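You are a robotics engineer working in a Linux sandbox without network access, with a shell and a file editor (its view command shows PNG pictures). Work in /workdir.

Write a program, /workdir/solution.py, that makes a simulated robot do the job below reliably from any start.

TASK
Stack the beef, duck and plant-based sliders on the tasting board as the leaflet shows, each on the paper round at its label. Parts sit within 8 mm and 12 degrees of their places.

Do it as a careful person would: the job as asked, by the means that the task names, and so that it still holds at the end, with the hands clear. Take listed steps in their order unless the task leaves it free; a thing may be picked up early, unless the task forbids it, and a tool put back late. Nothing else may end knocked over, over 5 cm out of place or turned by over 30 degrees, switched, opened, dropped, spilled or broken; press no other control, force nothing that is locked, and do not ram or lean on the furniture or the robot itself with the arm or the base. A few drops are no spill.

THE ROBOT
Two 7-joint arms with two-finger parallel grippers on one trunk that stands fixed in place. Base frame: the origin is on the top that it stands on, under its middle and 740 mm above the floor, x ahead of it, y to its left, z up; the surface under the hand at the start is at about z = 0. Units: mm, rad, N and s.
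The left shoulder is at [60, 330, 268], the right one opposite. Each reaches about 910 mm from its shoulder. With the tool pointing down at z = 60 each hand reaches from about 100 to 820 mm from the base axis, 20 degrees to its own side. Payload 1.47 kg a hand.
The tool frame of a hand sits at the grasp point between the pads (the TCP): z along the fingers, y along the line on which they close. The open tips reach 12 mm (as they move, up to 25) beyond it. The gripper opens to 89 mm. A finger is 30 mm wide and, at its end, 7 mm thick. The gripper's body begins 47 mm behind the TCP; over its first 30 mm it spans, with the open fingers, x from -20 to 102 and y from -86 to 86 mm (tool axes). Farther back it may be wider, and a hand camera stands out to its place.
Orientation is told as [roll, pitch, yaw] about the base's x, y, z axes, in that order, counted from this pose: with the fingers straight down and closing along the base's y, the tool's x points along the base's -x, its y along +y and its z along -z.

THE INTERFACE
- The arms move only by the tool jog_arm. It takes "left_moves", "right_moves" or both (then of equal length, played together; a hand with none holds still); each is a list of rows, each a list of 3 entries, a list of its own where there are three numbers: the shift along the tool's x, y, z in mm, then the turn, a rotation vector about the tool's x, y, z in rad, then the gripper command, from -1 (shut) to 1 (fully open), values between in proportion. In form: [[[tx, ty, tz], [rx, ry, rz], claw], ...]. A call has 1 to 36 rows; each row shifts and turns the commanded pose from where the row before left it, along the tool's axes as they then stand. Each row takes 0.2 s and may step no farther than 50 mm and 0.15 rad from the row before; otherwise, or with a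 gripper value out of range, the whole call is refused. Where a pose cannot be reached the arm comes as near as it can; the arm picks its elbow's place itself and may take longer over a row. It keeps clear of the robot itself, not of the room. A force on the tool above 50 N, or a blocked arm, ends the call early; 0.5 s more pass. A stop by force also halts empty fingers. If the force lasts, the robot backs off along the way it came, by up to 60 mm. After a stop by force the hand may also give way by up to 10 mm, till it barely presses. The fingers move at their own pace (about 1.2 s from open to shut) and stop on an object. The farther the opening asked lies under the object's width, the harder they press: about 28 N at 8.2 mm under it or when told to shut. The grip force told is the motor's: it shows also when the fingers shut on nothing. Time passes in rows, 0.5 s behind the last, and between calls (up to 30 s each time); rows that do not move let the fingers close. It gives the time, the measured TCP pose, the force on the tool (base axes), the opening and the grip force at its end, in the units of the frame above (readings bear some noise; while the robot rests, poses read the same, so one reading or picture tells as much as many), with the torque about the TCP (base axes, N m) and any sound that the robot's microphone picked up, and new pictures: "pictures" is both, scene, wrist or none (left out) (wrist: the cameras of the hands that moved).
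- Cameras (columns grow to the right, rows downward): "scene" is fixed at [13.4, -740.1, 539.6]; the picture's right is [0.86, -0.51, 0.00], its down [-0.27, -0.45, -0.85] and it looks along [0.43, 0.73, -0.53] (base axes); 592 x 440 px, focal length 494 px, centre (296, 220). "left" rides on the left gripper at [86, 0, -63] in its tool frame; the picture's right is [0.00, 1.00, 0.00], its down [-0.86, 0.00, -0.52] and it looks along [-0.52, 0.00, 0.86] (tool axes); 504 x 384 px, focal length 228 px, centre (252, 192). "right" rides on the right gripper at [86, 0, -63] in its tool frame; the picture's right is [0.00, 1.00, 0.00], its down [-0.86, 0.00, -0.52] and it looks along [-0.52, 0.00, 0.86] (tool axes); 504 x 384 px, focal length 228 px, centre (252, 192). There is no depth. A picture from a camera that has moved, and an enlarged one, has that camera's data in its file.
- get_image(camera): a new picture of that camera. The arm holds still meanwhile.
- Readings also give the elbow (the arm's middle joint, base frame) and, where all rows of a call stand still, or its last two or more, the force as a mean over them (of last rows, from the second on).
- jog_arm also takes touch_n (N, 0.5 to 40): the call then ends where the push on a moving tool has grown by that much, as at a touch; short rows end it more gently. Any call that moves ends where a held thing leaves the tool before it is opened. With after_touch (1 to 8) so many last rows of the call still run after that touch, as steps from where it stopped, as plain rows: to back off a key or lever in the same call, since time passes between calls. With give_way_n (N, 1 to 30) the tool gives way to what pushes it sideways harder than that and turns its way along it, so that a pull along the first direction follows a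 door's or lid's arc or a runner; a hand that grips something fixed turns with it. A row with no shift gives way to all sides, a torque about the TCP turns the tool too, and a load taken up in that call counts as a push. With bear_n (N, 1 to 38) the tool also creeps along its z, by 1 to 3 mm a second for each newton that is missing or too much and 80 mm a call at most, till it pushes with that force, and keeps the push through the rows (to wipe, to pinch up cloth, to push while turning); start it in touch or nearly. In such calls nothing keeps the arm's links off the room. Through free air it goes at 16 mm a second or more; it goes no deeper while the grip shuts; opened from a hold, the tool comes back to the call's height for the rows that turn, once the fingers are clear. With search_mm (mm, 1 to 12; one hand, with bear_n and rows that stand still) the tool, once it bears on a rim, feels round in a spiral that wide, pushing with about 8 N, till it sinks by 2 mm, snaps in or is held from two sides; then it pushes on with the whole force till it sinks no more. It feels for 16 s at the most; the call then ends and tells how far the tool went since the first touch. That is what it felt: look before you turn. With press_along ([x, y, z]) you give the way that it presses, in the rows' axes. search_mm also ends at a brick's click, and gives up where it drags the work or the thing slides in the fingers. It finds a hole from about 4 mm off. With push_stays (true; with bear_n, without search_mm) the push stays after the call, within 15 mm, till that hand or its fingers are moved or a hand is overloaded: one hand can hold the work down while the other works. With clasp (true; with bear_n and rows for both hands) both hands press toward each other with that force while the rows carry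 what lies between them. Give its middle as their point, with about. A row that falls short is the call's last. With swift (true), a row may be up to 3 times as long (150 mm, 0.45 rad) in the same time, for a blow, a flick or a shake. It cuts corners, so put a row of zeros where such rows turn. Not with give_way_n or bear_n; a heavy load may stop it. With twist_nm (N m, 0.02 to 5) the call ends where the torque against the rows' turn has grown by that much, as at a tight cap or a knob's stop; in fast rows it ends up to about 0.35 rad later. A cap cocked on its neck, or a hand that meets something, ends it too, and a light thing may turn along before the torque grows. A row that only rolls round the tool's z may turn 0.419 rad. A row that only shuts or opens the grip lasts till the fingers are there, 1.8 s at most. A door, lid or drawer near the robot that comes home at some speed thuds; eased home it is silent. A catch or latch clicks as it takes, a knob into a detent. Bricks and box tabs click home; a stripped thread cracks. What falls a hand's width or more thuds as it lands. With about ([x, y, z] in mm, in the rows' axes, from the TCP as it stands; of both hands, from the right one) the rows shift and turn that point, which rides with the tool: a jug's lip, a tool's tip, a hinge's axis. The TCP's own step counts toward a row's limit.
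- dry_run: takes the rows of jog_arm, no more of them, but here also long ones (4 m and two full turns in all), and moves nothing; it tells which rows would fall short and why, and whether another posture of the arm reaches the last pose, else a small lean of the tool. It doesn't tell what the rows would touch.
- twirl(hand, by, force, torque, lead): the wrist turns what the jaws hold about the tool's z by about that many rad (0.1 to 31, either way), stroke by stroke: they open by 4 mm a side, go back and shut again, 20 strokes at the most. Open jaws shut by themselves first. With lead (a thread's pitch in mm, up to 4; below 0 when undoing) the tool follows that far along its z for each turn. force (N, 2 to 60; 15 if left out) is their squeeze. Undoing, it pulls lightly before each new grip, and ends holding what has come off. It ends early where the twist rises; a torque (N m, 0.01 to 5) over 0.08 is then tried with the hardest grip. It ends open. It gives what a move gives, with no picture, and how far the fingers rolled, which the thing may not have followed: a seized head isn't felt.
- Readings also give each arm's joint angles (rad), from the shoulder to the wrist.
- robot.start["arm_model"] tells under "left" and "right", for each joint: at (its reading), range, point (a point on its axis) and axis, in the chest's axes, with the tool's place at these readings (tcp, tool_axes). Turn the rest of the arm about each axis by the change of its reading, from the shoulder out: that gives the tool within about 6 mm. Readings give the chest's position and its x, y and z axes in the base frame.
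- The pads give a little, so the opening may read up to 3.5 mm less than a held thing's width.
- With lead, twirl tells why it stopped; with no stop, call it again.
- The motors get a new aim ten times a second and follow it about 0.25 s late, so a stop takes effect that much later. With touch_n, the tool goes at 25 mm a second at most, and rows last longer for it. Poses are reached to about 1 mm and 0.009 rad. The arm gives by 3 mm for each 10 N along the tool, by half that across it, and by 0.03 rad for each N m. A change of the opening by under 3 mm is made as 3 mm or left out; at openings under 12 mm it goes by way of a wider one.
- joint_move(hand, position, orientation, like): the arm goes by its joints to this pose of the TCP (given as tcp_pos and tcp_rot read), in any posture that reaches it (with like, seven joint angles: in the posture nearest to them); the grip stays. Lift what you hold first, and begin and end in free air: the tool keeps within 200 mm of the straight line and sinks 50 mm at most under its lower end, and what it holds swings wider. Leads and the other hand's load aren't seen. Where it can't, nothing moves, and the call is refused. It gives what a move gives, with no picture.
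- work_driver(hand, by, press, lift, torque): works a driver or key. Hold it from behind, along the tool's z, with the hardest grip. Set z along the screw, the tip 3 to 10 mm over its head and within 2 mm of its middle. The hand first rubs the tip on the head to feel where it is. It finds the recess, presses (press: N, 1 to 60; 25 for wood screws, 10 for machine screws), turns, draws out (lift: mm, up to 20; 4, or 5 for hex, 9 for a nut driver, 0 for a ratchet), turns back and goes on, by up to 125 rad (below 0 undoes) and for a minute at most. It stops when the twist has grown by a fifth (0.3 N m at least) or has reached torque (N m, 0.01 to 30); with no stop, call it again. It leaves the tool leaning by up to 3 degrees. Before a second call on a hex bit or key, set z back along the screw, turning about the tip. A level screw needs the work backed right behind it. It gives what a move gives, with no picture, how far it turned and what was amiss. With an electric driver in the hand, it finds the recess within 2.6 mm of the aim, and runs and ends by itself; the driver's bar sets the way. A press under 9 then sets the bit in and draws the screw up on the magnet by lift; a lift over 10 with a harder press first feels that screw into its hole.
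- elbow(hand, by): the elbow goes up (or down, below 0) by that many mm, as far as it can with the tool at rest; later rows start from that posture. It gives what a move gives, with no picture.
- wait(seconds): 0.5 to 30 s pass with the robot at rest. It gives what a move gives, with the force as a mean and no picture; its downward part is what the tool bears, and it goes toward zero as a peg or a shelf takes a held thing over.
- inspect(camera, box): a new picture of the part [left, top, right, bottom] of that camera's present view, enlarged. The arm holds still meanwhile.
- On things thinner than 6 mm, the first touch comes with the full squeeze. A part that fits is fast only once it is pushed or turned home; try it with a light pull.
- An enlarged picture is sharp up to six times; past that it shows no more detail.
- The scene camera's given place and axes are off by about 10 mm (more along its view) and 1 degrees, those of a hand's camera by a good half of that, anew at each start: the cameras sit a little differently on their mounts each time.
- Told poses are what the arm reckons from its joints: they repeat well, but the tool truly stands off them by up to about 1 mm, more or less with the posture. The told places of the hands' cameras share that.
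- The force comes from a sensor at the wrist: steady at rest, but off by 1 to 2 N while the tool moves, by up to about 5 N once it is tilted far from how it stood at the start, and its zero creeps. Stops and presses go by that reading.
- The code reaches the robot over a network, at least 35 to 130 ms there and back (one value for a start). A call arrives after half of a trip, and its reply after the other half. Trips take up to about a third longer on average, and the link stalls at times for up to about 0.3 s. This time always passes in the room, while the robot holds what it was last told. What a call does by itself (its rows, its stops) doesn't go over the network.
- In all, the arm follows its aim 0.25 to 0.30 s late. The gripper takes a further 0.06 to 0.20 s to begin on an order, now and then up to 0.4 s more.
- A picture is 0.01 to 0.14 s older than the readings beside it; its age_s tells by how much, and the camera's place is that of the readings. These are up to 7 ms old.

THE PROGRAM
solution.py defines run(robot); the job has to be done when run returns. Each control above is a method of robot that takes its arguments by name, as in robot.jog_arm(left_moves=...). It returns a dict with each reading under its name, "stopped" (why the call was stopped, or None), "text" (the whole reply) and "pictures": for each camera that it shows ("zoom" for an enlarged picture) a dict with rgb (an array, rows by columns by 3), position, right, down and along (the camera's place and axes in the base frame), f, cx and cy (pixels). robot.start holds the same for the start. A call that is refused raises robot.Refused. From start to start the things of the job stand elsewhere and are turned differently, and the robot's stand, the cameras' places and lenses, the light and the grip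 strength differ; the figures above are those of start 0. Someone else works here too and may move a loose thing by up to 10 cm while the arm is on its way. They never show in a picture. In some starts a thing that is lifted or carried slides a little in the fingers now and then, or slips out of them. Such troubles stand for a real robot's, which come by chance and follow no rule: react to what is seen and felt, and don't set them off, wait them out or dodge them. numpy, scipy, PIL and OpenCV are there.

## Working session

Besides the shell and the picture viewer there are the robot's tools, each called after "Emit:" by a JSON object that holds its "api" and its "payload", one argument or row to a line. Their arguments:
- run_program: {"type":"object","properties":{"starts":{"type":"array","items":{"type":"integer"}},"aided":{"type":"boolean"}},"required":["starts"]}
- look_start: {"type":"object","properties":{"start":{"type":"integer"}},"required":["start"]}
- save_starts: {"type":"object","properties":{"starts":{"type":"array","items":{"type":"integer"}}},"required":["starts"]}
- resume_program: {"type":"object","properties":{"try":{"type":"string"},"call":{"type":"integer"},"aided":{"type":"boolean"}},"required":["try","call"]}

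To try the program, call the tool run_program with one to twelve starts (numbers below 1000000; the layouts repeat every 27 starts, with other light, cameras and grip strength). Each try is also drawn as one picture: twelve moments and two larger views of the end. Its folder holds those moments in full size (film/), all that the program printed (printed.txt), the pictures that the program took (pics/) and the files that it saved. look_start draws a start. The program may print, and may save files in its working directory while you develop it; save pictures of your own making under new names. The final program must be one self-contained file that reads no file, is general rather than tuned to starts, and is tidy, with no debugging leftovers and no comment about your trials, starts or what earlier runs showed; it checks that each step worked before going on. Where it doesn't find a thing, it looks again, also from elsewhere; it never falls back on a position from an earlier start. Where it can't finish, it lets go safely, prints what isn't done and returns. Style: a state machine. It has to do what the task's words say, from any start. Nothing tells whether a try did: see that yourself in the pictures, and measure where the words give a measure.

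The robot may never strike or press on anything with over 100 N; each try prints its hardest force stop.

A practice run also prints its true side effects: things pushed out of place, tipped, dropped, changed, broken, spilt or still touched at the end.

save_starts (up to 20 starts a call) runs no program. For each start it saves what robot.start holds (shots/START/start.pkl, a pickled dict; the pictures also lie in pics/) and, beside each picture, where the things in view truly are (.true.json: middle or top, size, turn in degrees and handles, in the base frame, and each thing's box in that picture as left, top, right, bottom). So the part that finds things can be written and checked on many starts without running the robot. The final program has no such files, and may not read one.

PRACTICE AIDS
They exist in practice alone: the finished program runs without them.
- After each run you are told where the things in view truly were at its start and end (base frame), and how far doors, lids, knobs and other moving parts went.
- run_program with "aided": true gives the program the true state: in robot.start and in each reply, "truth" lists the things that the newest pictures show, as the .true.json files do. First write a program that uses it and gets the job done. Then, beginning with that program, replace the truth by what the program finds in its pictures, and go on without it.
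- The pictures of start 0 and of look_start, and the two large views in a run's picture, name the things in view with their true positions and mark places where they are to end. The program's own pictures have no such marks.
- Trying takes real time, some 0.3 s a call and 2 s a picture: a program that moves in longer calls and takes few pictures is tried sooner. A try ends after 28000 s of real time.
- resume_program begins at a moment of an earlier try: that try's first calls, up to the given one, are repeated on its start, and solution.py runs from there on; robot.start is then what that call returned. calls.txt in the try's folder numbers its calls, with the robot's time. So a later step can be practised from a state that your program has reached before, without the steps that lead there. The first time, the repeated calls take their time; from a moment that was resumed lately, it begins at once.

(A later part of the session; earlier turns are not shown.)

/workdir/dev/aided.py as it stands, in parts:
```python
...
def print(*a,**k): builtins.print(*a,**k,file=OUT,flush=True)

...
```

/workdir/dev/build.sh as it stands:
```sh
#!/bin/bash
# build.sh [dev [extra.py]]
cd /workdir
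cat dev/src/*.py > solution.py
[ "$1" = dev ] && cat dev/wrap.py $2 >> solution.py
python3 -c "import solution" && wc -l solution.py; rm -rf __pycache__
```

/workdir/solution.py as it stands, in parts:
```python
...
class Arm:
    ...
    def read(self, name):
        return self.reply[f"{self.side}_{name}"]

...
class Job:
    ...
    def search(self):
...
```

```bash
cd /workdir/dev; cat x_hard.py x_odd.py; ls ../runs; for d in ../runs/*; do if grep -q "def inject" $d/solution.py 2>/dev/null; then echo $d $(grep -A3 "def inject" $d/solution.py | tr '\n' ' ' | cut -c1-150); fi; done
```

```text
def _hard(self, kind):
    goal = HARD[len(self.table.placed()) % 3]; under = kind.squeeze
    for _ in range(7):
        self.arm.open_to(kind.width - under)
        force = self.arm.grip_force()
        if abs(force - goal) < 1.2: break
        under += float(np.clip((goal - force) / max(kind.stiffness, 1.2), -2, 4))
    print(kind.name[:8], '%.1f:%.1f' % (under, force), end='; ')
    return True
HARD = (5, 7.5, 10.5)
Job.squeeze = _hard
_sq = Job.squeeze
def _odd(self, kind):
    arm = self.arm; n = c = 0; want = 1 + 2 * (len(self.table.placed()) % 2)
    if kind in (PICKLE, TOMATO, ONION):
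        while n < want and c < 45:
            c += 1; asked = kind.width - kind.squeeze
            arm.opening = asked; arm.jog([[[0, 0, 0], [0, 0, 0], 2 * asked / 89 - 1]]); rs = [(arm.read('grip_width'), arm.read('finger_force'))]
            for _ in range(2): arm.pause(); rs.append((arm.read('grip_width'), arm.read('finger_force')))
            rs = np.array(rs)
            if np.ptp(rs[:, 0]) > 1.5 or rs[:, 1].max() > 6: n += 1; arm.grip_force()
            arm.open_to(kind.width + 12)
        print(kind.name[:6], '%d/%d' % (n, c), end='; ')
    return _sq(self, kind)
Job.squeeze = _odd
002_start1
004_start0
005_start0
006_start0
007_start0
008_start1
009_start1
010_start0
011_start0
012_start0
013_start14
013_start16
013_start2
013_start21
013_start25
013_start35
013_start39
013_start4
013_start5
013_start9
014_start0
015_start0
016_start16
016_start2
016_start21
016_start39
016_start4
016_start5
017_start16
018_start5
019_start0
019_start21
020_start1
020_start2
020_start3
020_start4
020_start6
020_start7
020_start8
020_start9
021_start10
021_start11
021_start12
021_start13
022_start2
023_start2
024_start14
024_start15
024_start17
025_start12
025_start18
025_start19
025_start20
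026_start22
027_start131
027_start132
027_start133
027_start134
027_start135
027_start136
027_start137
027_start138
027_start139
027_start140
027_start141
027_start142
028_start132
028_start140
028_start142
029_start143
029_start144
029_start145
029_start146
029_start147
029_start148
../runs/021_start10 def inject(px, job): rng = np.random.default_rng(int(abs(px.start['left_tcp_pos'][0]) aided.py base.py build.sh bundle0.py cal.pkl cal.py cal2.pkl clean_v1.py data.py ed.py errs.py faces.pkl leaf.py mont.py out.txt score.py seg.sh src t1.py t10.py t2.py t3.py t4.py t5.py t6.py t7.py t8.py t9.py vt.py vt2.py vt3.py wrap.py x_board.py x_drop.py x_hard.py x_odd.py x_stale.py 10) + SEED); done = set() def hook(px, k): key
../runs/021_start11 def inject(px, job): rng = np.random.default_rng(int(abs(px.start['left_tcp_pos'][0]) aided.py base.py build.sh bundle0.py cal.pkl cal.py cal2.pkl clean_v1.py data.py ed.py errs.py faces.pkl leaf.py mont.py out.txt score.py seg.sh src t1.py t10.py t2.py t3.py t4.py t5.py t6.py t7.py t8.py t9.py vt.py vt2.py vt3.py wrap.py x_board.py x_drop.py x_hard.py x_odd.py x_stale.py 10) + SEED); done = set() def hook(px, k): key
../runs/021_start12 def inject(px, job): rng = np.random.default_rng(int(abs(px.start['left_tcp_pos'][0]) aided.py base.py build.sh bundle0.py cal.pkl cal.py cal2.pkl clean_v1.py data.py ed.py errs.py faces.pkl leaf.py mont.py out.txt score.py seg.sh src t1.py t10.py t2.py t3.py t4.py t5.py t6.py t7.py t8.py t9.py vt.py vt2.py vt3.py wrap.py x_board.py x_drop.py x_hard.py x_odd.py x_stale.py 10) + SEED); done = set() def hook(px, k): key
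../runs/021_start13 def inject(px, job): rng = np.random.default_rng(int(abs(px.start['left_tcp_pos'][0]) aided.py base.py build.sh bundle0.py cal.pkl cal.py cal2.pkl clean_v1.py data.py ed.py errs.py faces.pkl leaf.py mont.py out.txt score.py seg.sh src t1.py t10.py t2.py t3.py t4.py t5.py t6.py t7.py t8.py t9.py vt.py vt2.py vt3.py wrap.py x_board.py x_drop.py x_hard.py x_odd.py x_stale.py 10) + SEED); done = set() def hook(px, k): key
../runs/025_start12 def inject(px, job): rng = np.random.default_rng(int(abs(px.start['left_tcp_pos'][0]) aided.py base.py build.sh bundle0.py cal.pkl cal.py cal2.pkl clean_v1.py data.py ed.py errs.py faces.pkl leaf.py mont.py out.txt score.py seg.sh src t1.py t10.py t2.py t3.py t4.py t5.py t6.py t7.py t8.py t9.py vt.py vt2.py vt3.py wrap.py x_board.py x_drop.py x_hard.py x_odd.py x_stale.py 10) + SEED); done = set() def hook(px, k): key
../runs/025_start18 def inject(px, job): rng = np.random.default_rng(int(abs(px.start['left_tcp_pos'][0]) aided.py base.py build.sh bundle0.py cal.pkl cal.py cal2.pkl clean_v1.py data.py ed.py errs.py faces.pkl leaf.py mont.py out.txt score.py seg.sh src t1.py t10.py t2.py t3.py t4.py t5.py t6.py t7.py t8.py t9.py vt.py vt2.py vt3.py wrap.py x_board.py x_drop.py x_hard.py x_odd.py x_stale.py 10) + SEED); done = set() def hook(px, k): key
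../runs/025_start19 def inject(px, job): rng = np.random.default_rng(int(abs(px.start['left_tcp_pos'][0]) aided.py base.py build.sh bundle0.py cal.pkl cal.py cal2.pkl clean_v1.py data.py ed.py errs.py faces.pkl leaf.py mont.py out.txt score.py seg.sh src t1.py t10.py t2.py t3.py t4.py t5.py t6.py t7.py t8.py t9.py vt.py vt2.py vt3.py wrap.py x_board.py x_drop.py x_hard.py x_odd.py x_stale.py 10) + SEED); done = set() def hook(px, k): key
../runs/025_start20 def inject(px, job): rng = np.random.default_rng(int(abs(px.start['left_tcp_pos'][0]) aided.py base.py build.sh bundle0.py cal.pkl cal.py cal2.pkl clean_v1.py data.py ed.py errs.py faces.pkl leaf.py mont.py out.txt score.py seg.sh src t1.py t10.py t2.py t3.py t4.py t5.py t6.py t7.py t8.py t9.py vt.py vt2.py vt3.py wrap.py x_board.py x_drop.py x_hard.py x_odd.py x_stale.py 10) + SEED); done = set() def hook(px, k): key
../runs/026_start22 def inject(px, job): done = set() def hook(px, k): if px.state == 'set_down' and sum(s.built for s in job.table.stacks) == 14 and 'x'
../runs/029_start143 def inject(px, job): # while a part is carried, every other loose part is on record 95 mm from where it is carry = job.carry def stale():
../runs/029_start144 def inject(px, job): # while a part is carried, every other loose part is on record 95 mm from where it is carry = job.carry def stale():
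../runs/029_start145 def inject(px, job): # while a part is carried, every other loose part is on record 95 mm from where it is carry = job.carry def stale():
../runs/029_start146 def inject(px, job): # while a part is carried, every other loose part is on record 95 mm from where it is carry = job.carry def stale():
../runs/029_start147 def inject(px, job): # while a part is carried, every other loose part is on record 95 mm from where it is carry = job.carry def stale():
../runs/029_start148 def inject(px, job): # while a part is carried, every other loose part is on record 95 mm from where it is carry = job.carry def stale():
```

```bash
cd /workdir/runs; for d in 019_start0 019_start21 022_start2 023_start2; do echo "== $d"; grep -c "_hard\|_odd" $d/solution.py; tail -c 900 $d/printed.txt; ls $d; done; cd /workdir/dev; ./build.sh; awk 'length>100' ../solution.py | wc -l; grep -n "truth\|pickle\.\|open(" ../solution.py
```

```text
== 019_start0
5
bun heel 8.5:4.4; bun heel 12.9:7.5; bun heel 15.4:10.1; tomato s 9.2:4.0; duck pat 5.8:7.2; cheddar  4.6:10.5; plant-ba 4.2:4.5; tomato s 13.4:6.5; cheddar  4.4:10.1; pickle s 10.3:4.3; onion sl 5.1:6.6; pickle s 16.3:9.8; bun crow 5.5:5.8; bun crow 6.8:6.9; bun crow 6.8:11.5; The three sliders are stacked.
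t=796 calls=625 cpu=20 unseen ['tomato slice'] search>choose(duck2 #320)
calls.txt
film
film.png
log.pkl
out.txt
pics
printed.txt
solution.py
== 019_start21
5
bun heel 8.5:4.0; bun heel 12.4:7.2; bun heel 11.2:6.6; bun heel 15.3:9.7; bun heel 14.0:9.5; cheddar  2.0:4.9; duck pat 5.9:7.8; tomato s 17.7:11.1; cheddar  2.2:4.5; tomato s 11.7:7.3; plant-ba 7.0:10.0; pickle s 7.4:3.9; onion sl 5.1:8.1; pickle s 15.0:11.4; bun crow 4.1:4.1; bun crow 4.8:6.5; bun crow 8.9:10.1; The three sliders are stacked.
t=899 calls=712 cpu=22 check>choose(duck0 #116) search>choose(duck0 #127) check>choose(beef0 #212) search>choose(beef0 #223)
calls.txt
film
film.png
log.pkl
out.txt
pics
printed.txt
solution.py
== 022_start2
0
['stopped', 'text', 'every row is in reach', 'pictures']
Traceback (most recent call last):
  File "solution.py", line 13, in run
    print(' '.join('%.1f:%.1f/%.0f'%(x['clock']-t0,x['right_grip_width'],x['right_finger_force']) for x in log),file=out)
          ~~~~~~~~^^^^^^^^^^^^^^^^^^^^^^^^^^^^^^^^^^^^^^^^^^^^^^^^^^^^^^^^^^^^^^^^^^^^^^^^^^^^^^^^^^^^^^^^^^^^^
  File "solution.py", line 13, in <genexpr>
    print(' '.join('%.1f:%.1f/%.0f'%(x['clock']-t0,x['right_grip_width'],x['right_finger_force']) for x in log),file=out)
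                                     ~^^^^^^^^^
KeyError: 'clock'
calls.txt
film
film.png
out.txt
pics
printed.txt
solution.py
== 023_start2
0
36.5 0 [0.2 0.7 0.8 1.5] 0.05
35 4 [ 2.   2.1 14.6 16.4] 1.0
33.2 3 [ 2.3  2.4 12.9 17. ] 1.5
41>35 0 [1.6 1.6 1.7 3. ] 0.8500000000000001
38>35 12 [ 1.7  4.3 12.2 17.4] 1.2
35hold 1 [1.6 1.7 1.7 1.7] 0.9
calls.txt
film
film.png
out.txt
printed.txt
solution.py
1461 solution.py
0
```

```bash
cd /workdir/runs; cat 023_start2/solution.py; cut -c1-200 023_start2/out.txt | head -120
```

```text
import numpy as np
def run(robot):
    Z=[0,0,0]
    def row(w,t=Z): return [t,Z,2*w/89-1]
    def rd(r): return (r['right_grip_width'],r['right_finger_force'])
    out=open('out.txt','w')
    M={'36.5':[[row(36.5)]],'35':[[row(35)]],'33.2':[[row(33.2)]],'41>35':[[row(41)],[row(35)]],'38>35':[[row(41)],[row(38)],[row(34.9)]],'35hold':[[row(35)]*6]}
    S={k:[] for k in M}
    for i in range(30):
        for name,calls in M.items():
            robot.jog_arm(right_moves=[row(50)]); log=[]
            for c in calls: log.append(rd(robot.jog_arm(right_moves=c)))
            for _ in range(2): log.append(rd(robot.wait(seconds=0.5)))
            t=np.array(log[-3:]); odd=np.ptp(t[:,0])>1.0 or t[:,1].max()>5.5
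            if odd:
                for _ in range(2): log.append(rd(robot.wait(seconds=0.5)))
            S[name].append((odd,np.array(log)[:,1].max(),log[-1][1]))
            print(name,'ODD' if odd else '',log,file=out)
    for k,v in S.items(): v=np.array(v); print(k,int(v[:,0].sum()),np.sort(v[:,1])[-4:],np.median(v[:,2]))
    robot.jog_arm(right_moves=[row(52)])
36.5  [(36.6, 1.5), (36.6, 1.3), (36.6, 1.1)]
35  [(35.5, 1.9), (35.5, 2.1), (35.5, 1.7)]
33.2 ODD [(34.8, 3.0), (32.6, 17.0), (34.4, 2.7), (34.0, 1.8), (34.0, 1.9)]
41>35  [(40.7, 0.1), (35.5, 0.8), (35.1, 1.7), (35.1, 0.4)]
38>35  [(41.1, 0.0), (38.5, 0.0), (34.0, 1.2), (34.0, 1.7), (34.0, 1.7)]
35hold  [(35.1, 1.4), (35.1, 1.3), (35.1, 1.1)]
36.5  [(36.3, 0.7), (36.3, 0.1), (36.3, 0.6)]
35  [(34.8, 1.1), (34.8, 0.9), (34.8, 0.9)]
33.2  [(33.7, 2.3), (33.7, 1.9), (33.7, 2.0)]
41>35  [(41.1, 0.1), (35.9, 3.0), (35.1, 1.4), (35.1, 0.4)]
38>35  [(40.7, 0.0), (38.1, 0.0), (35.5, 1.4), (35.5, 0.8), (35.5, 1.5)]
35hold  [(34.0, 1.5), (34.0, 1.7), (34.0, 1.7)]
36.5  [(36.6, 0.0), (36.6, 0.1), (36.6, 0.0)]
35  [(35.1, 1.0), (35.1, 1.5), (35.1, 1.0)]
33.2  [(34.0, 1.9), (34.0, 1.4), (34.0, 1.5)]
41>35  [(40.7, 0.0), (35.1, 1.1), (35.1, 0.9), (35.1, 0.8)]
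38>35  [(41.1, 0.0), (38.1, 0.0), (35.5, 0.8), (35.1, 1.0), (35.1, 1.7)]
35hold  [(35.1, 0.0), (35.5, 1.2), (35.5, 1.6)]
36.5  [(36.3, 0.1), (36.3, 0.0), (36.3, 0.1)]
35  [(34.8, 0.3), (35.1, 1.7), (35.1, 1.2)]
33.2  [(33.7, 2.0), (33.7, 1.2), (33.7, 1.4)]
41>35  [(40.3, 0.0), (35.1, 1.4), (35.1, 0.8), (35.1, 0.4)]
38>35  [(40.7, 0.0), (38.1, 0.1), (34.8, 0.8), (35.5, 1.2), (35.5, 1.0)]
35hold  [(35.1, 0.8), (35.1, 0.7), (34.8, 1.4)]
36.5  [(36.6, 0.1), (36.6, 0.0), (36.6, 0.0)]
35  [(35.1, 1.4), (35.1, 0.7), (35.1, 1.2)]
33.2 ODD [(34.0, 1.3), (32.6, 12.9), (33.7, 1.9), (33.7, 1.3), (33.7, 1.6)]
41>35  [(40.3, 0.0), (35.1, 0.9), (35.1, 1.4), (35.1, 0.8)]
38>35  [(40.7, 0.1), (38.1, 0.0), (34.8, 4.3), (34.8, 0.9), (35.1, 0.9)]
35hold  [(35.1, 0.6), (35.1, 1.6), (35.1, 1.5)]
36.5  [(36.3, 0.1), (36.3, 0.1), (36.3, 0.1)]
35 ODD [(37.7, 0.1), (35.1, 1.7), (35.1, 0.9), (35.1, 0.8), (35.1, 1.2)]
33.2  [(34.0, 2.0), (33.7, 1.1), (33.7, 1.1)]
41>35  [(40.7, 0.0), (35.1, 0.9), (35.1, 0.9), (35.1, 0.6)]
38>35  [(41.1, 0.0), (38.1, 0.0), (35.5, 0.5), (35.1, 1.5), (35.1, 1.2)]
35hold  [(35.5, 1.2), (35.5, 1.1), (35.5, 1.0)]
36.5  [(36.3, 0.1), (36.3, 0.0), (36.3, 0.0)]
35  [(34.8, 0.9), (34.8, 1.3), (34.8, 1.2)]
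33.2  [(33.7, 1.9), (33.7, 2.0), (33.7, 1.4)]
41>35  [(41.1, 0.0), (35.1, 0.9), (35.1, 0.7), (35.1, 0.8)]
38>35  [(40.7, 0.0), (38.1, 0.0), (35.1, 0.9), (35.5, 1.1), (35.5, 0.6)]
35hold  [(35.1, 0.9), (35.1, 1.1), (35.1, 1.0)]
36.5  [(35.9, 0.0), (35.9, 0.0), (35.9, 0.0)]
35 ODD [(32.6, 16.4), (35.1, 1.1), (35.1, 0.5), (35.1, 0.9), (35.1, 0.8)]
33.2  [(33.7, 2.0), (33.7, 1.0), (33.7, 1.7)]
41>35  [(40.3, 0.0), (35.1, 0.9), (35.1, 0.8), (35.1, 1.4)]
38>35 ODD [(40.7, 0.1), (38.1, 0.1), (38.1, 0.2), (35.5, 1.0), (35.5, 0.7), (35.5, 1.0), (35.5, 0.6)]
35hold  [(35.1, 0.8), (35.1, 1.1), (35.1, 0.9)]
36.5  [(35.9, 0.8), (35.9, 0.3), (35.9, 0.0)]
35  [(35.5, 1.7), (35.1, 1.5), (35.1, 1.0)]
33.2  [(33.7, 2.0), (33.7, 1.5), (33.7, 1.9)]
41>35  [(40.3, 0.0), (35.1, 1.0), (35.1, 0.8), (34.8, 0.4)]
38>35 ODD [(40.7, 0.0), (38.1, 0.1), (34.4, 0.8), (35.1, 0.1), (35.5, 1.0), (35.5, 0.7), (35.5, 1.5)]
35hold  [(34.8, 1.2), (34.8, 0.2), (34.8, 1.1)]
36.5  [(36.6, 0.1), (36.6, 0.1), (36.6, 0.1)]
35  [(35.1, 1.3), (35.1, 0.7), (35.1, 1.1)]
33.2  [(34.0, 1.9), (34.0, 0.7), (34.0, 1.3)]
41>35  [(40.7, 0.1), (35.1, 0.5), (35.1, 0.6), (35.1, 1.3)]
38>35 ODD [(41.1, 0.0), (38.1, 0.2), (31.8, 17.4), (35.1, 0.6), (35.1, 1.4), (35.1, 1.2), (35.1, 1.5)]
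35hold  [(35.5, 1.1), (35.1, 1.7), (35.5, 1.2)]
36.5  [(36.3, 0.0), (36.3, 0.0), (36.3, 0.1)]
35  [(35.1, 0.4), (35.1, 0.8), (35.1, 0.8)]
33.2  [(33.7, 2.3), (33.7, 1.5), (33.7, 1.9)]
41>35  [(40.3, 0.0), (34.8, 1.2), (34.8, 0.9), (34.8, 1.0)]
38>35  [(40.7, 0.1), (38.1, 0.1), (35.1, 1.3), (35.1, 1.3), (35.1, 1.0)]
35hold  [(35.1, 0.2), (35.9, 1.2), (35.9, 0.7)]
36.5  [(36.6, 0.0), (36.6, 0.1), (36.6, 0.0)]
35  [(35.1, 1.3), (35.1, 2.0), (35.1, 0.7)]
33.2  [(34.0, 1.6), (33.7, 1.2), (33.7, 1.4)]
41>35  [(40.7, 0.0), (35.1, 1.2), (35.1, 0.2), (35.1, 0.7)]
38>35  [(41.1, 0.1), (38.1, 0.1), (34.8, 0.4), (34.8, 0.7), (34.8, 0.7)]
35hold  [(35.1, 0.6), (35.1, 1.4), (35.1, 0.6)]
36.5  [(36.3, 0.0), (36.3, 0.1), (36.3, 0.0)]
35  [(35.1, 1.3), (35.1, 1.6), (35.1, 1.3)]
33.2  [(33.7, 1.6), (33.7, 1.1), (33.7, 1.4)]
41>35  [(40.7, 0.0), (35.1, 1.3), (35.1, 1.6), (35.1, 0.8)]
38>35 ODD [(41.1, 0.0), (38.1, 0.1), (40.3, 1.5), (35.1, 0.8), (35.1, 0.9), (35.1, 1.2), (35.1, 1.3)]
35hold  [(35.5, 1.2), (35.5, 1.1), (35.5, 0.4)]
36.5  [(36.3, 0.0), (36.3, 0.1), (36.3, 0.0)]
35  [(34.8, 1.0), (34.8, 0.8), (34.8, 0.9)]
33.2  [(33.7, 1.9), (33.7, 1.5), (33.7, 1.6)]
41>35  [(41.4, 0.1), (34.8, 0.9), (34.8, 1.0), (34.8, 0.8)]
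38>35  [(40.7, 0.0), (38.1, 0.1), (35.1, 0.5), (35.1, 1.5), (35.1, 1.2)]
35hold  [(35.1, 0.4), (35.1, 0.8), (35.1, 0.6)]
36.5  [(35.9, 0.1), (35.9, 0.1), (35.9, 0.1)]
35 ODD [(43.3, 0.6), (35.5, 1.0), (35.9, 0.9), (35.9, 1.3), (35.9, 1.3)]
33.2  [(33.7, 2.0), (33.7, 1.5), (33.7, 1.5)]
41>35  [(41.1, 0.1), (35.1, 0.5), (35.1, 0.5), (35.1, 0.9)]
38>35 ODD [(41.1, 0.1), (38.5, 0.0), (37.7, 0.1), (35.1, 1.0), (35.1, 0.7), (35.1, 0.6), (35.1, 1.3)]
35hold  [(35.5, 1.0), (35.5, 1.7), (35.5, 1.1)]
36.5  [(36.3, 0.1), (36.3, 0.1), (36.3, 0.0)]
35  [(35.1, 1.2), (34.8, 1.1), (35.1, 1.3)]
33.2  [(33.7, 1.8), (33.7, 1.3), (33.7, 1.8)]
41>35  [(41.4, 0.0), (34.8, 1.0), (34.8, 1.0), (34.8, 1.1)]
38>35  [(40.7, 0.1), (38.1, 0.1), (35.1, 1.1), (35.1, 0.9), (35.1, 1.4)]
35hold  [(35.1, 0.7), (35.1, 1.3), (35.1, 0.9)]
36.5  [(35.9, 0.1), (35.9, 0.1), (35.9, 0.1)]
35  [(35.5, 1.1), (35.5, 1.4), (35.5, 1.2)]
33.2  [(34.0, 1.7), (33.7, 1.3), (33.7, 1.1)]
41>35  [(40.7, 0.1), (35.1, 0.7), (35.1, 1.2), (35.1, 1.2)]
38>35  [(41.1, 0.0), (38.1, 0.0), (35.5, 0.7), (35.5, 1.3), (35.5, 0.8)]
35hold  [(34.8, 1.2), (34.8, 0.8), (34.8, 1.3)]
36.5  [(36.6, 0.0), (36.6, 0.1), (36.6, 0.0)]
35  [(35.1, 1.1), (35.1, 0.9), (35.1, 0.5)]
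33.2  [(34.0, 2.1), (33.7, 1.0), (34.0, 1.0)]
41>35  [(40.7, 0.1), (35.1, 0.9), (35.1, 1.6), (35.1, 0.8)]
38>35  [(41.1, 0.1), (38.1, 0.2), (34.8, 0.5), (35.1, 1.1), (34.8, 0.7)]
35hold  [(35.1, 1.1), (35.1, 1.5), (35.1, 0.5)]
36.5  [(36.3, 0.1), (36.3, 0.2), (36.3, 0.0)]
35  [(35.1, 0.1), (35.1, 0.8), (35.1, 0.8)]
33.2  [(33.7, 1.9), (33.7, 1.7), (33.7, 1.6)]
41>35  [(40.7, 0.0), (35.1, 0.6), (35.1, 0.8), (35.1, 0.9)]
38>35 ODD [(41.1, 0.2), (38.1, 0.0), (37.4, 0.0), (35.1, 0.8), (35.1, 1.1), (35.1, 0.7), (35.1, 1.4)]
35hold  [(35.5, 0.7), (35.5, 1.3), (35.5, 0.9)]
36.5  [(36.3, 0.1), (36.3, 0.0), (36.3, 0.1)]
35  [(35.1, 0.6), (35.1, 1.1), (34.8, 1.0)]
33.2  [(33.7, 1.5), (33.7, 1.7), (33.7, 1.5)]
41>35  [(40.3, 0.1), (34.8, 1.1), (34.8, 1.0), (34.8, 0.6)]
38>35  [(40.7, 0.1), (38.1, 0.0), (35.1, 1.0), (35.1, 0.7), (35.1, 1.0)]
35hold  [(35.5, 0.9), (34.8, 1.0), (34.8, 0.9)]
```

```bash
cd /workdir/runs; cat 022_start2/solution.py; cat 022_start2/out.txt | head; cat > /workdir/dev/t11.py <<'EOF'
import glob,re,sys,collections
import numpy as np
rows=[]
for f in sorted(glob.glob('/workdir/runs/02[0-9]_*/out.txt')):
    L=open(f).read().split('\n')
    i=0
    for i,l in enumerate(L):
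        if l.startswith('== grasp'):
            kind=l.split(') ')[1]
            seq=[]
            for m in L[i+1:i+40]:
                if m.startswith('==') or 'GRIP' in m: break
                g=re.search(r'#\d+ (\w+) (\w+) .* w ([\d.]+) ff ([\d.-]+)',m)
                if g: seq.append((g[1],g[2],float(g[3]),float(g[4])))
            # from the closing call on
            ws=[s[2] for s in seq]
            if not ws: continue
            k=next((j for j,s in enumerate(seq) if s[2]<ws[0]-3),None)
            if k is None: continue
            rows.append((f.split('/')[3],kind,ws[0],seq[k:]))
print(len(rows))
c=collections.Counter();o=collections.Counter();hunt=collections.Counter()
for r in rows:
    c[r[1]]+=1
    if max(s[3] for s in r[3])>7:o[r[1]]+=1
    if np.ptp([s[2] for s in r[3]])>2: hunt[r[1]]+=1
for k in c: print(k,c[k],'peak>7',o[k],'hunt',hunt[k])
byrun=collections.Counter(r[0] for r in rows if max(s[3] for s in r[3])>7)
print(byrun)
EOF
python3 /workdir/dev/t11.py
```

```text
import numpy as np
def run(robot):
    Z=[0,0,0]
    def row(w,t=Z): return [t,Z,2*w/89-1]
    out=open('out.txt','w')
    r=robot.dry_run(right_moves=[row(52)]); print(list(r.keys()))
    fast='right_grip_width' in r
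    for i in range(10):
        robot.jog_arm(right_moves=[row(80,[0,0,0])])
        r=robot.jog_arm(right_moves=[row(34,[0,0.3*(-1)**i,0])]); t0=r['clock']; log=[r]
        for _ in range(16): log.append(robot.dry_run(right_moves=[row(34)]) if fast else robot.get_image(camera='right'))
        log.append(robot.wait(seconds=1))
        print(' '.join('%.1f:%.1f/%.0f'%(x['clock']-t0,x['right_grip_width'],x['right_finger_force']) for x in log),file=out)
    robot.jog_arm(right_moves=[row(52)])
477
bun heel 95 peak>7 13 hunt 17
cheddar beef patty 63 peak>7 2 hunt 1
duck patty 35 peak>7 2 hunt 2
tomato slice 67 peak>7 4 hunt 10
plant-based patty 33 peak>7 4 hunt 2
pickle slice 62 peak>7 7 hunt 14
onion slice 31 peak>7 4 hunt 8
bun crown 91 peak>7 6 hunt 6
Counter({'024_start15': 5, '029_start146': 5, '025_start19': 4, '028_start132': 4, '020_start4': 3, '020_start6': 3, '028_start142': 3, '029_start147': 3, '021_start10': 2, '025_start12': 2, '020_start8': 1, '020_start9': 1, '021_start11': 1, '024_start14': 1, '024_start17': 1, '025_start18': 1, '026_start22': 1, '029_start145': 1})
```

```bash
cd /workdir/runs; grep -l "def _odd" */solution.py; for d in 024_*; do echo == $d; cat $d/printed.txt | cut -c1-600; done; ls -la --time-style=full-iso /workdir/dev/x_*.py; for d in 019_start0 020_start1 021_start10 022_start2 023_start2 024_start14 025_start12; do stat -c '%y %n' $d/solution.py; done; grep -n "^PICKLE\|^TOMATO\|^ONION\|^GRIP_F\|^HEEL" 019_start0/solution.py 021_start10/solution.py 024_start14/solution.py
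```

```text
024_start14/solution.py
024_start15/solution.py
024_start17/solution.py
== 024_start14
tomato 2/45; tomato 3/25; pickle 3/13; onion  0/45; pickle 3/32; The three sliders are stacked.
t=1360 calls=1121 cpu=23
== 024_start15
tomato 3/7; tomato 3/6; pickle 3/24; onion  0/45; pickle 3/21; The three sliders are stacked.
t=1182 calls=894 cpu=28 approach(duck0 #74)
== 024_start17
tomato 1/45; tomato 0/45; pickle 3/16; onion  0/45; pickle 3/42; The three sliders are stacked.
t=1465 calls=1229 cpu=23
-rw-r--r-- 1 agent agent  668 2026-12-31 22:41:17.911675272 +0000 /workdir/dev/x_board.py
-rw-r--r-- 1 agent agent 1070 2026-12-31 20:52:37.515700955 +0000 /workdir/dev/x_drop.py
-rw-r--r-- 1 agent agent  444 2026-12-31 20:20:43.877892201 +0000 /workdir/dev/x_hard.py
-rw-r--r-- 1 agent agent  758 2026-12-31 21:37:41.250086954 +0000 /workdir/dev/x_odd.py
-rw-r--r-- 1 agent agent  535 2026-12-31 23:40:59.322398992 +0000 /workdir/dev/x_stale.py
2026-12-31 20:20:54.130842599 +0000 019_start0/solution.py
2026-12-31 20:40:10.831784566 +0000 020_start1/solution.py
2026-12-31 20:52:47.252882020 +0000 021_start10/solution.py
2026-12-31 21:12:09.972801021 +0000 022_start2/solution.py
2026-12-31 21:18:26.132629751 +0000 023_start2/solution.py
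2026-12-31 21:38:02.928728701 +0000 024_start14/solution.py
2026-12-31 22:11:30.245020844 +0000 025_start12/solution.py
019_start0/solution.py:40:HEEL = Kind("bun heel", 56, 16, 6.0, 0.7, Surface((.65, .575, .38), .04), ((27.1, 13.7),))
019_start0/solution.py:49:TOMATO = Kind("tomato slice", 50, 10, 5.0, 0.5, Surface((.60, .145, .09), .45),
019_start0/solution.py:51:ONION = Kind("onion slice", 46, 9, 2.2, 2.0, Surface((.60, .53, .64), .45), ((21.4, 9),))
019_start0/solution.py:52:PICKLE = Kind("pickle slice", 40, 9, 4.5, 0.8, Surface((.45, .48, .18), .45), ((19.3, 9),))
021_start10/solution.py:40:HEEL = Kind("bun heel", 56, 16, 7.3, 0.8, Surface((.65, .575, .38), .04), ((27.1, 13.7),))
021_start10/solution.py:49:TOMATO = Kind("tomato slice", 50, 10, 7.3, 0.6, Surface((.60, .145, .09), .45),
021_start10/solution.py:51:ONION = Kind("onion slice", 46, 9, 3.0, 1.8, Surface((.60, .53, .64), .45), ((21.4, 9),))
021_start10/solution.py:52:PICKLE = Kind("pickle slice", 40, 9, 6.8, 0.7, Surface((.45, .48, .18), .45), ((19.3, 9),))
021_start10/solution.py:962:GRIP_FORCES = (1.9, 5.5)   # enough to hold a part, too little to dent it
024_start14/solution.py:40:HEEL = Kind("bun heel", 56, 16, 6.3, 0.8, Surface((.65, .575, .38), .04), ((27.1, 13.7),))
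024_start14/solution.py:49:TOMATO = Kind("tomato slice", 50, 10, 5.8, 0.6, Surface((.60, .145, .09), .45),
024_start14/solution.py:51:ONION = Kind("onion slice", 46, 9, 2.6, 1.8, Surface((.60, .53, .64), .45), ((21.4, 9),))
024_start14/solution.py:52:PICKLE = Kind("pickle slice", 40, 9, 5.0, 0.7, Surface((.45, .48, .18), .45), ((19.3, 9),))
024_start14/solution.py:962:GRIP_FORCES = (1.0, 2.2, 5.5)   # the least that holds a part, the aim, the most that won't dent it
```

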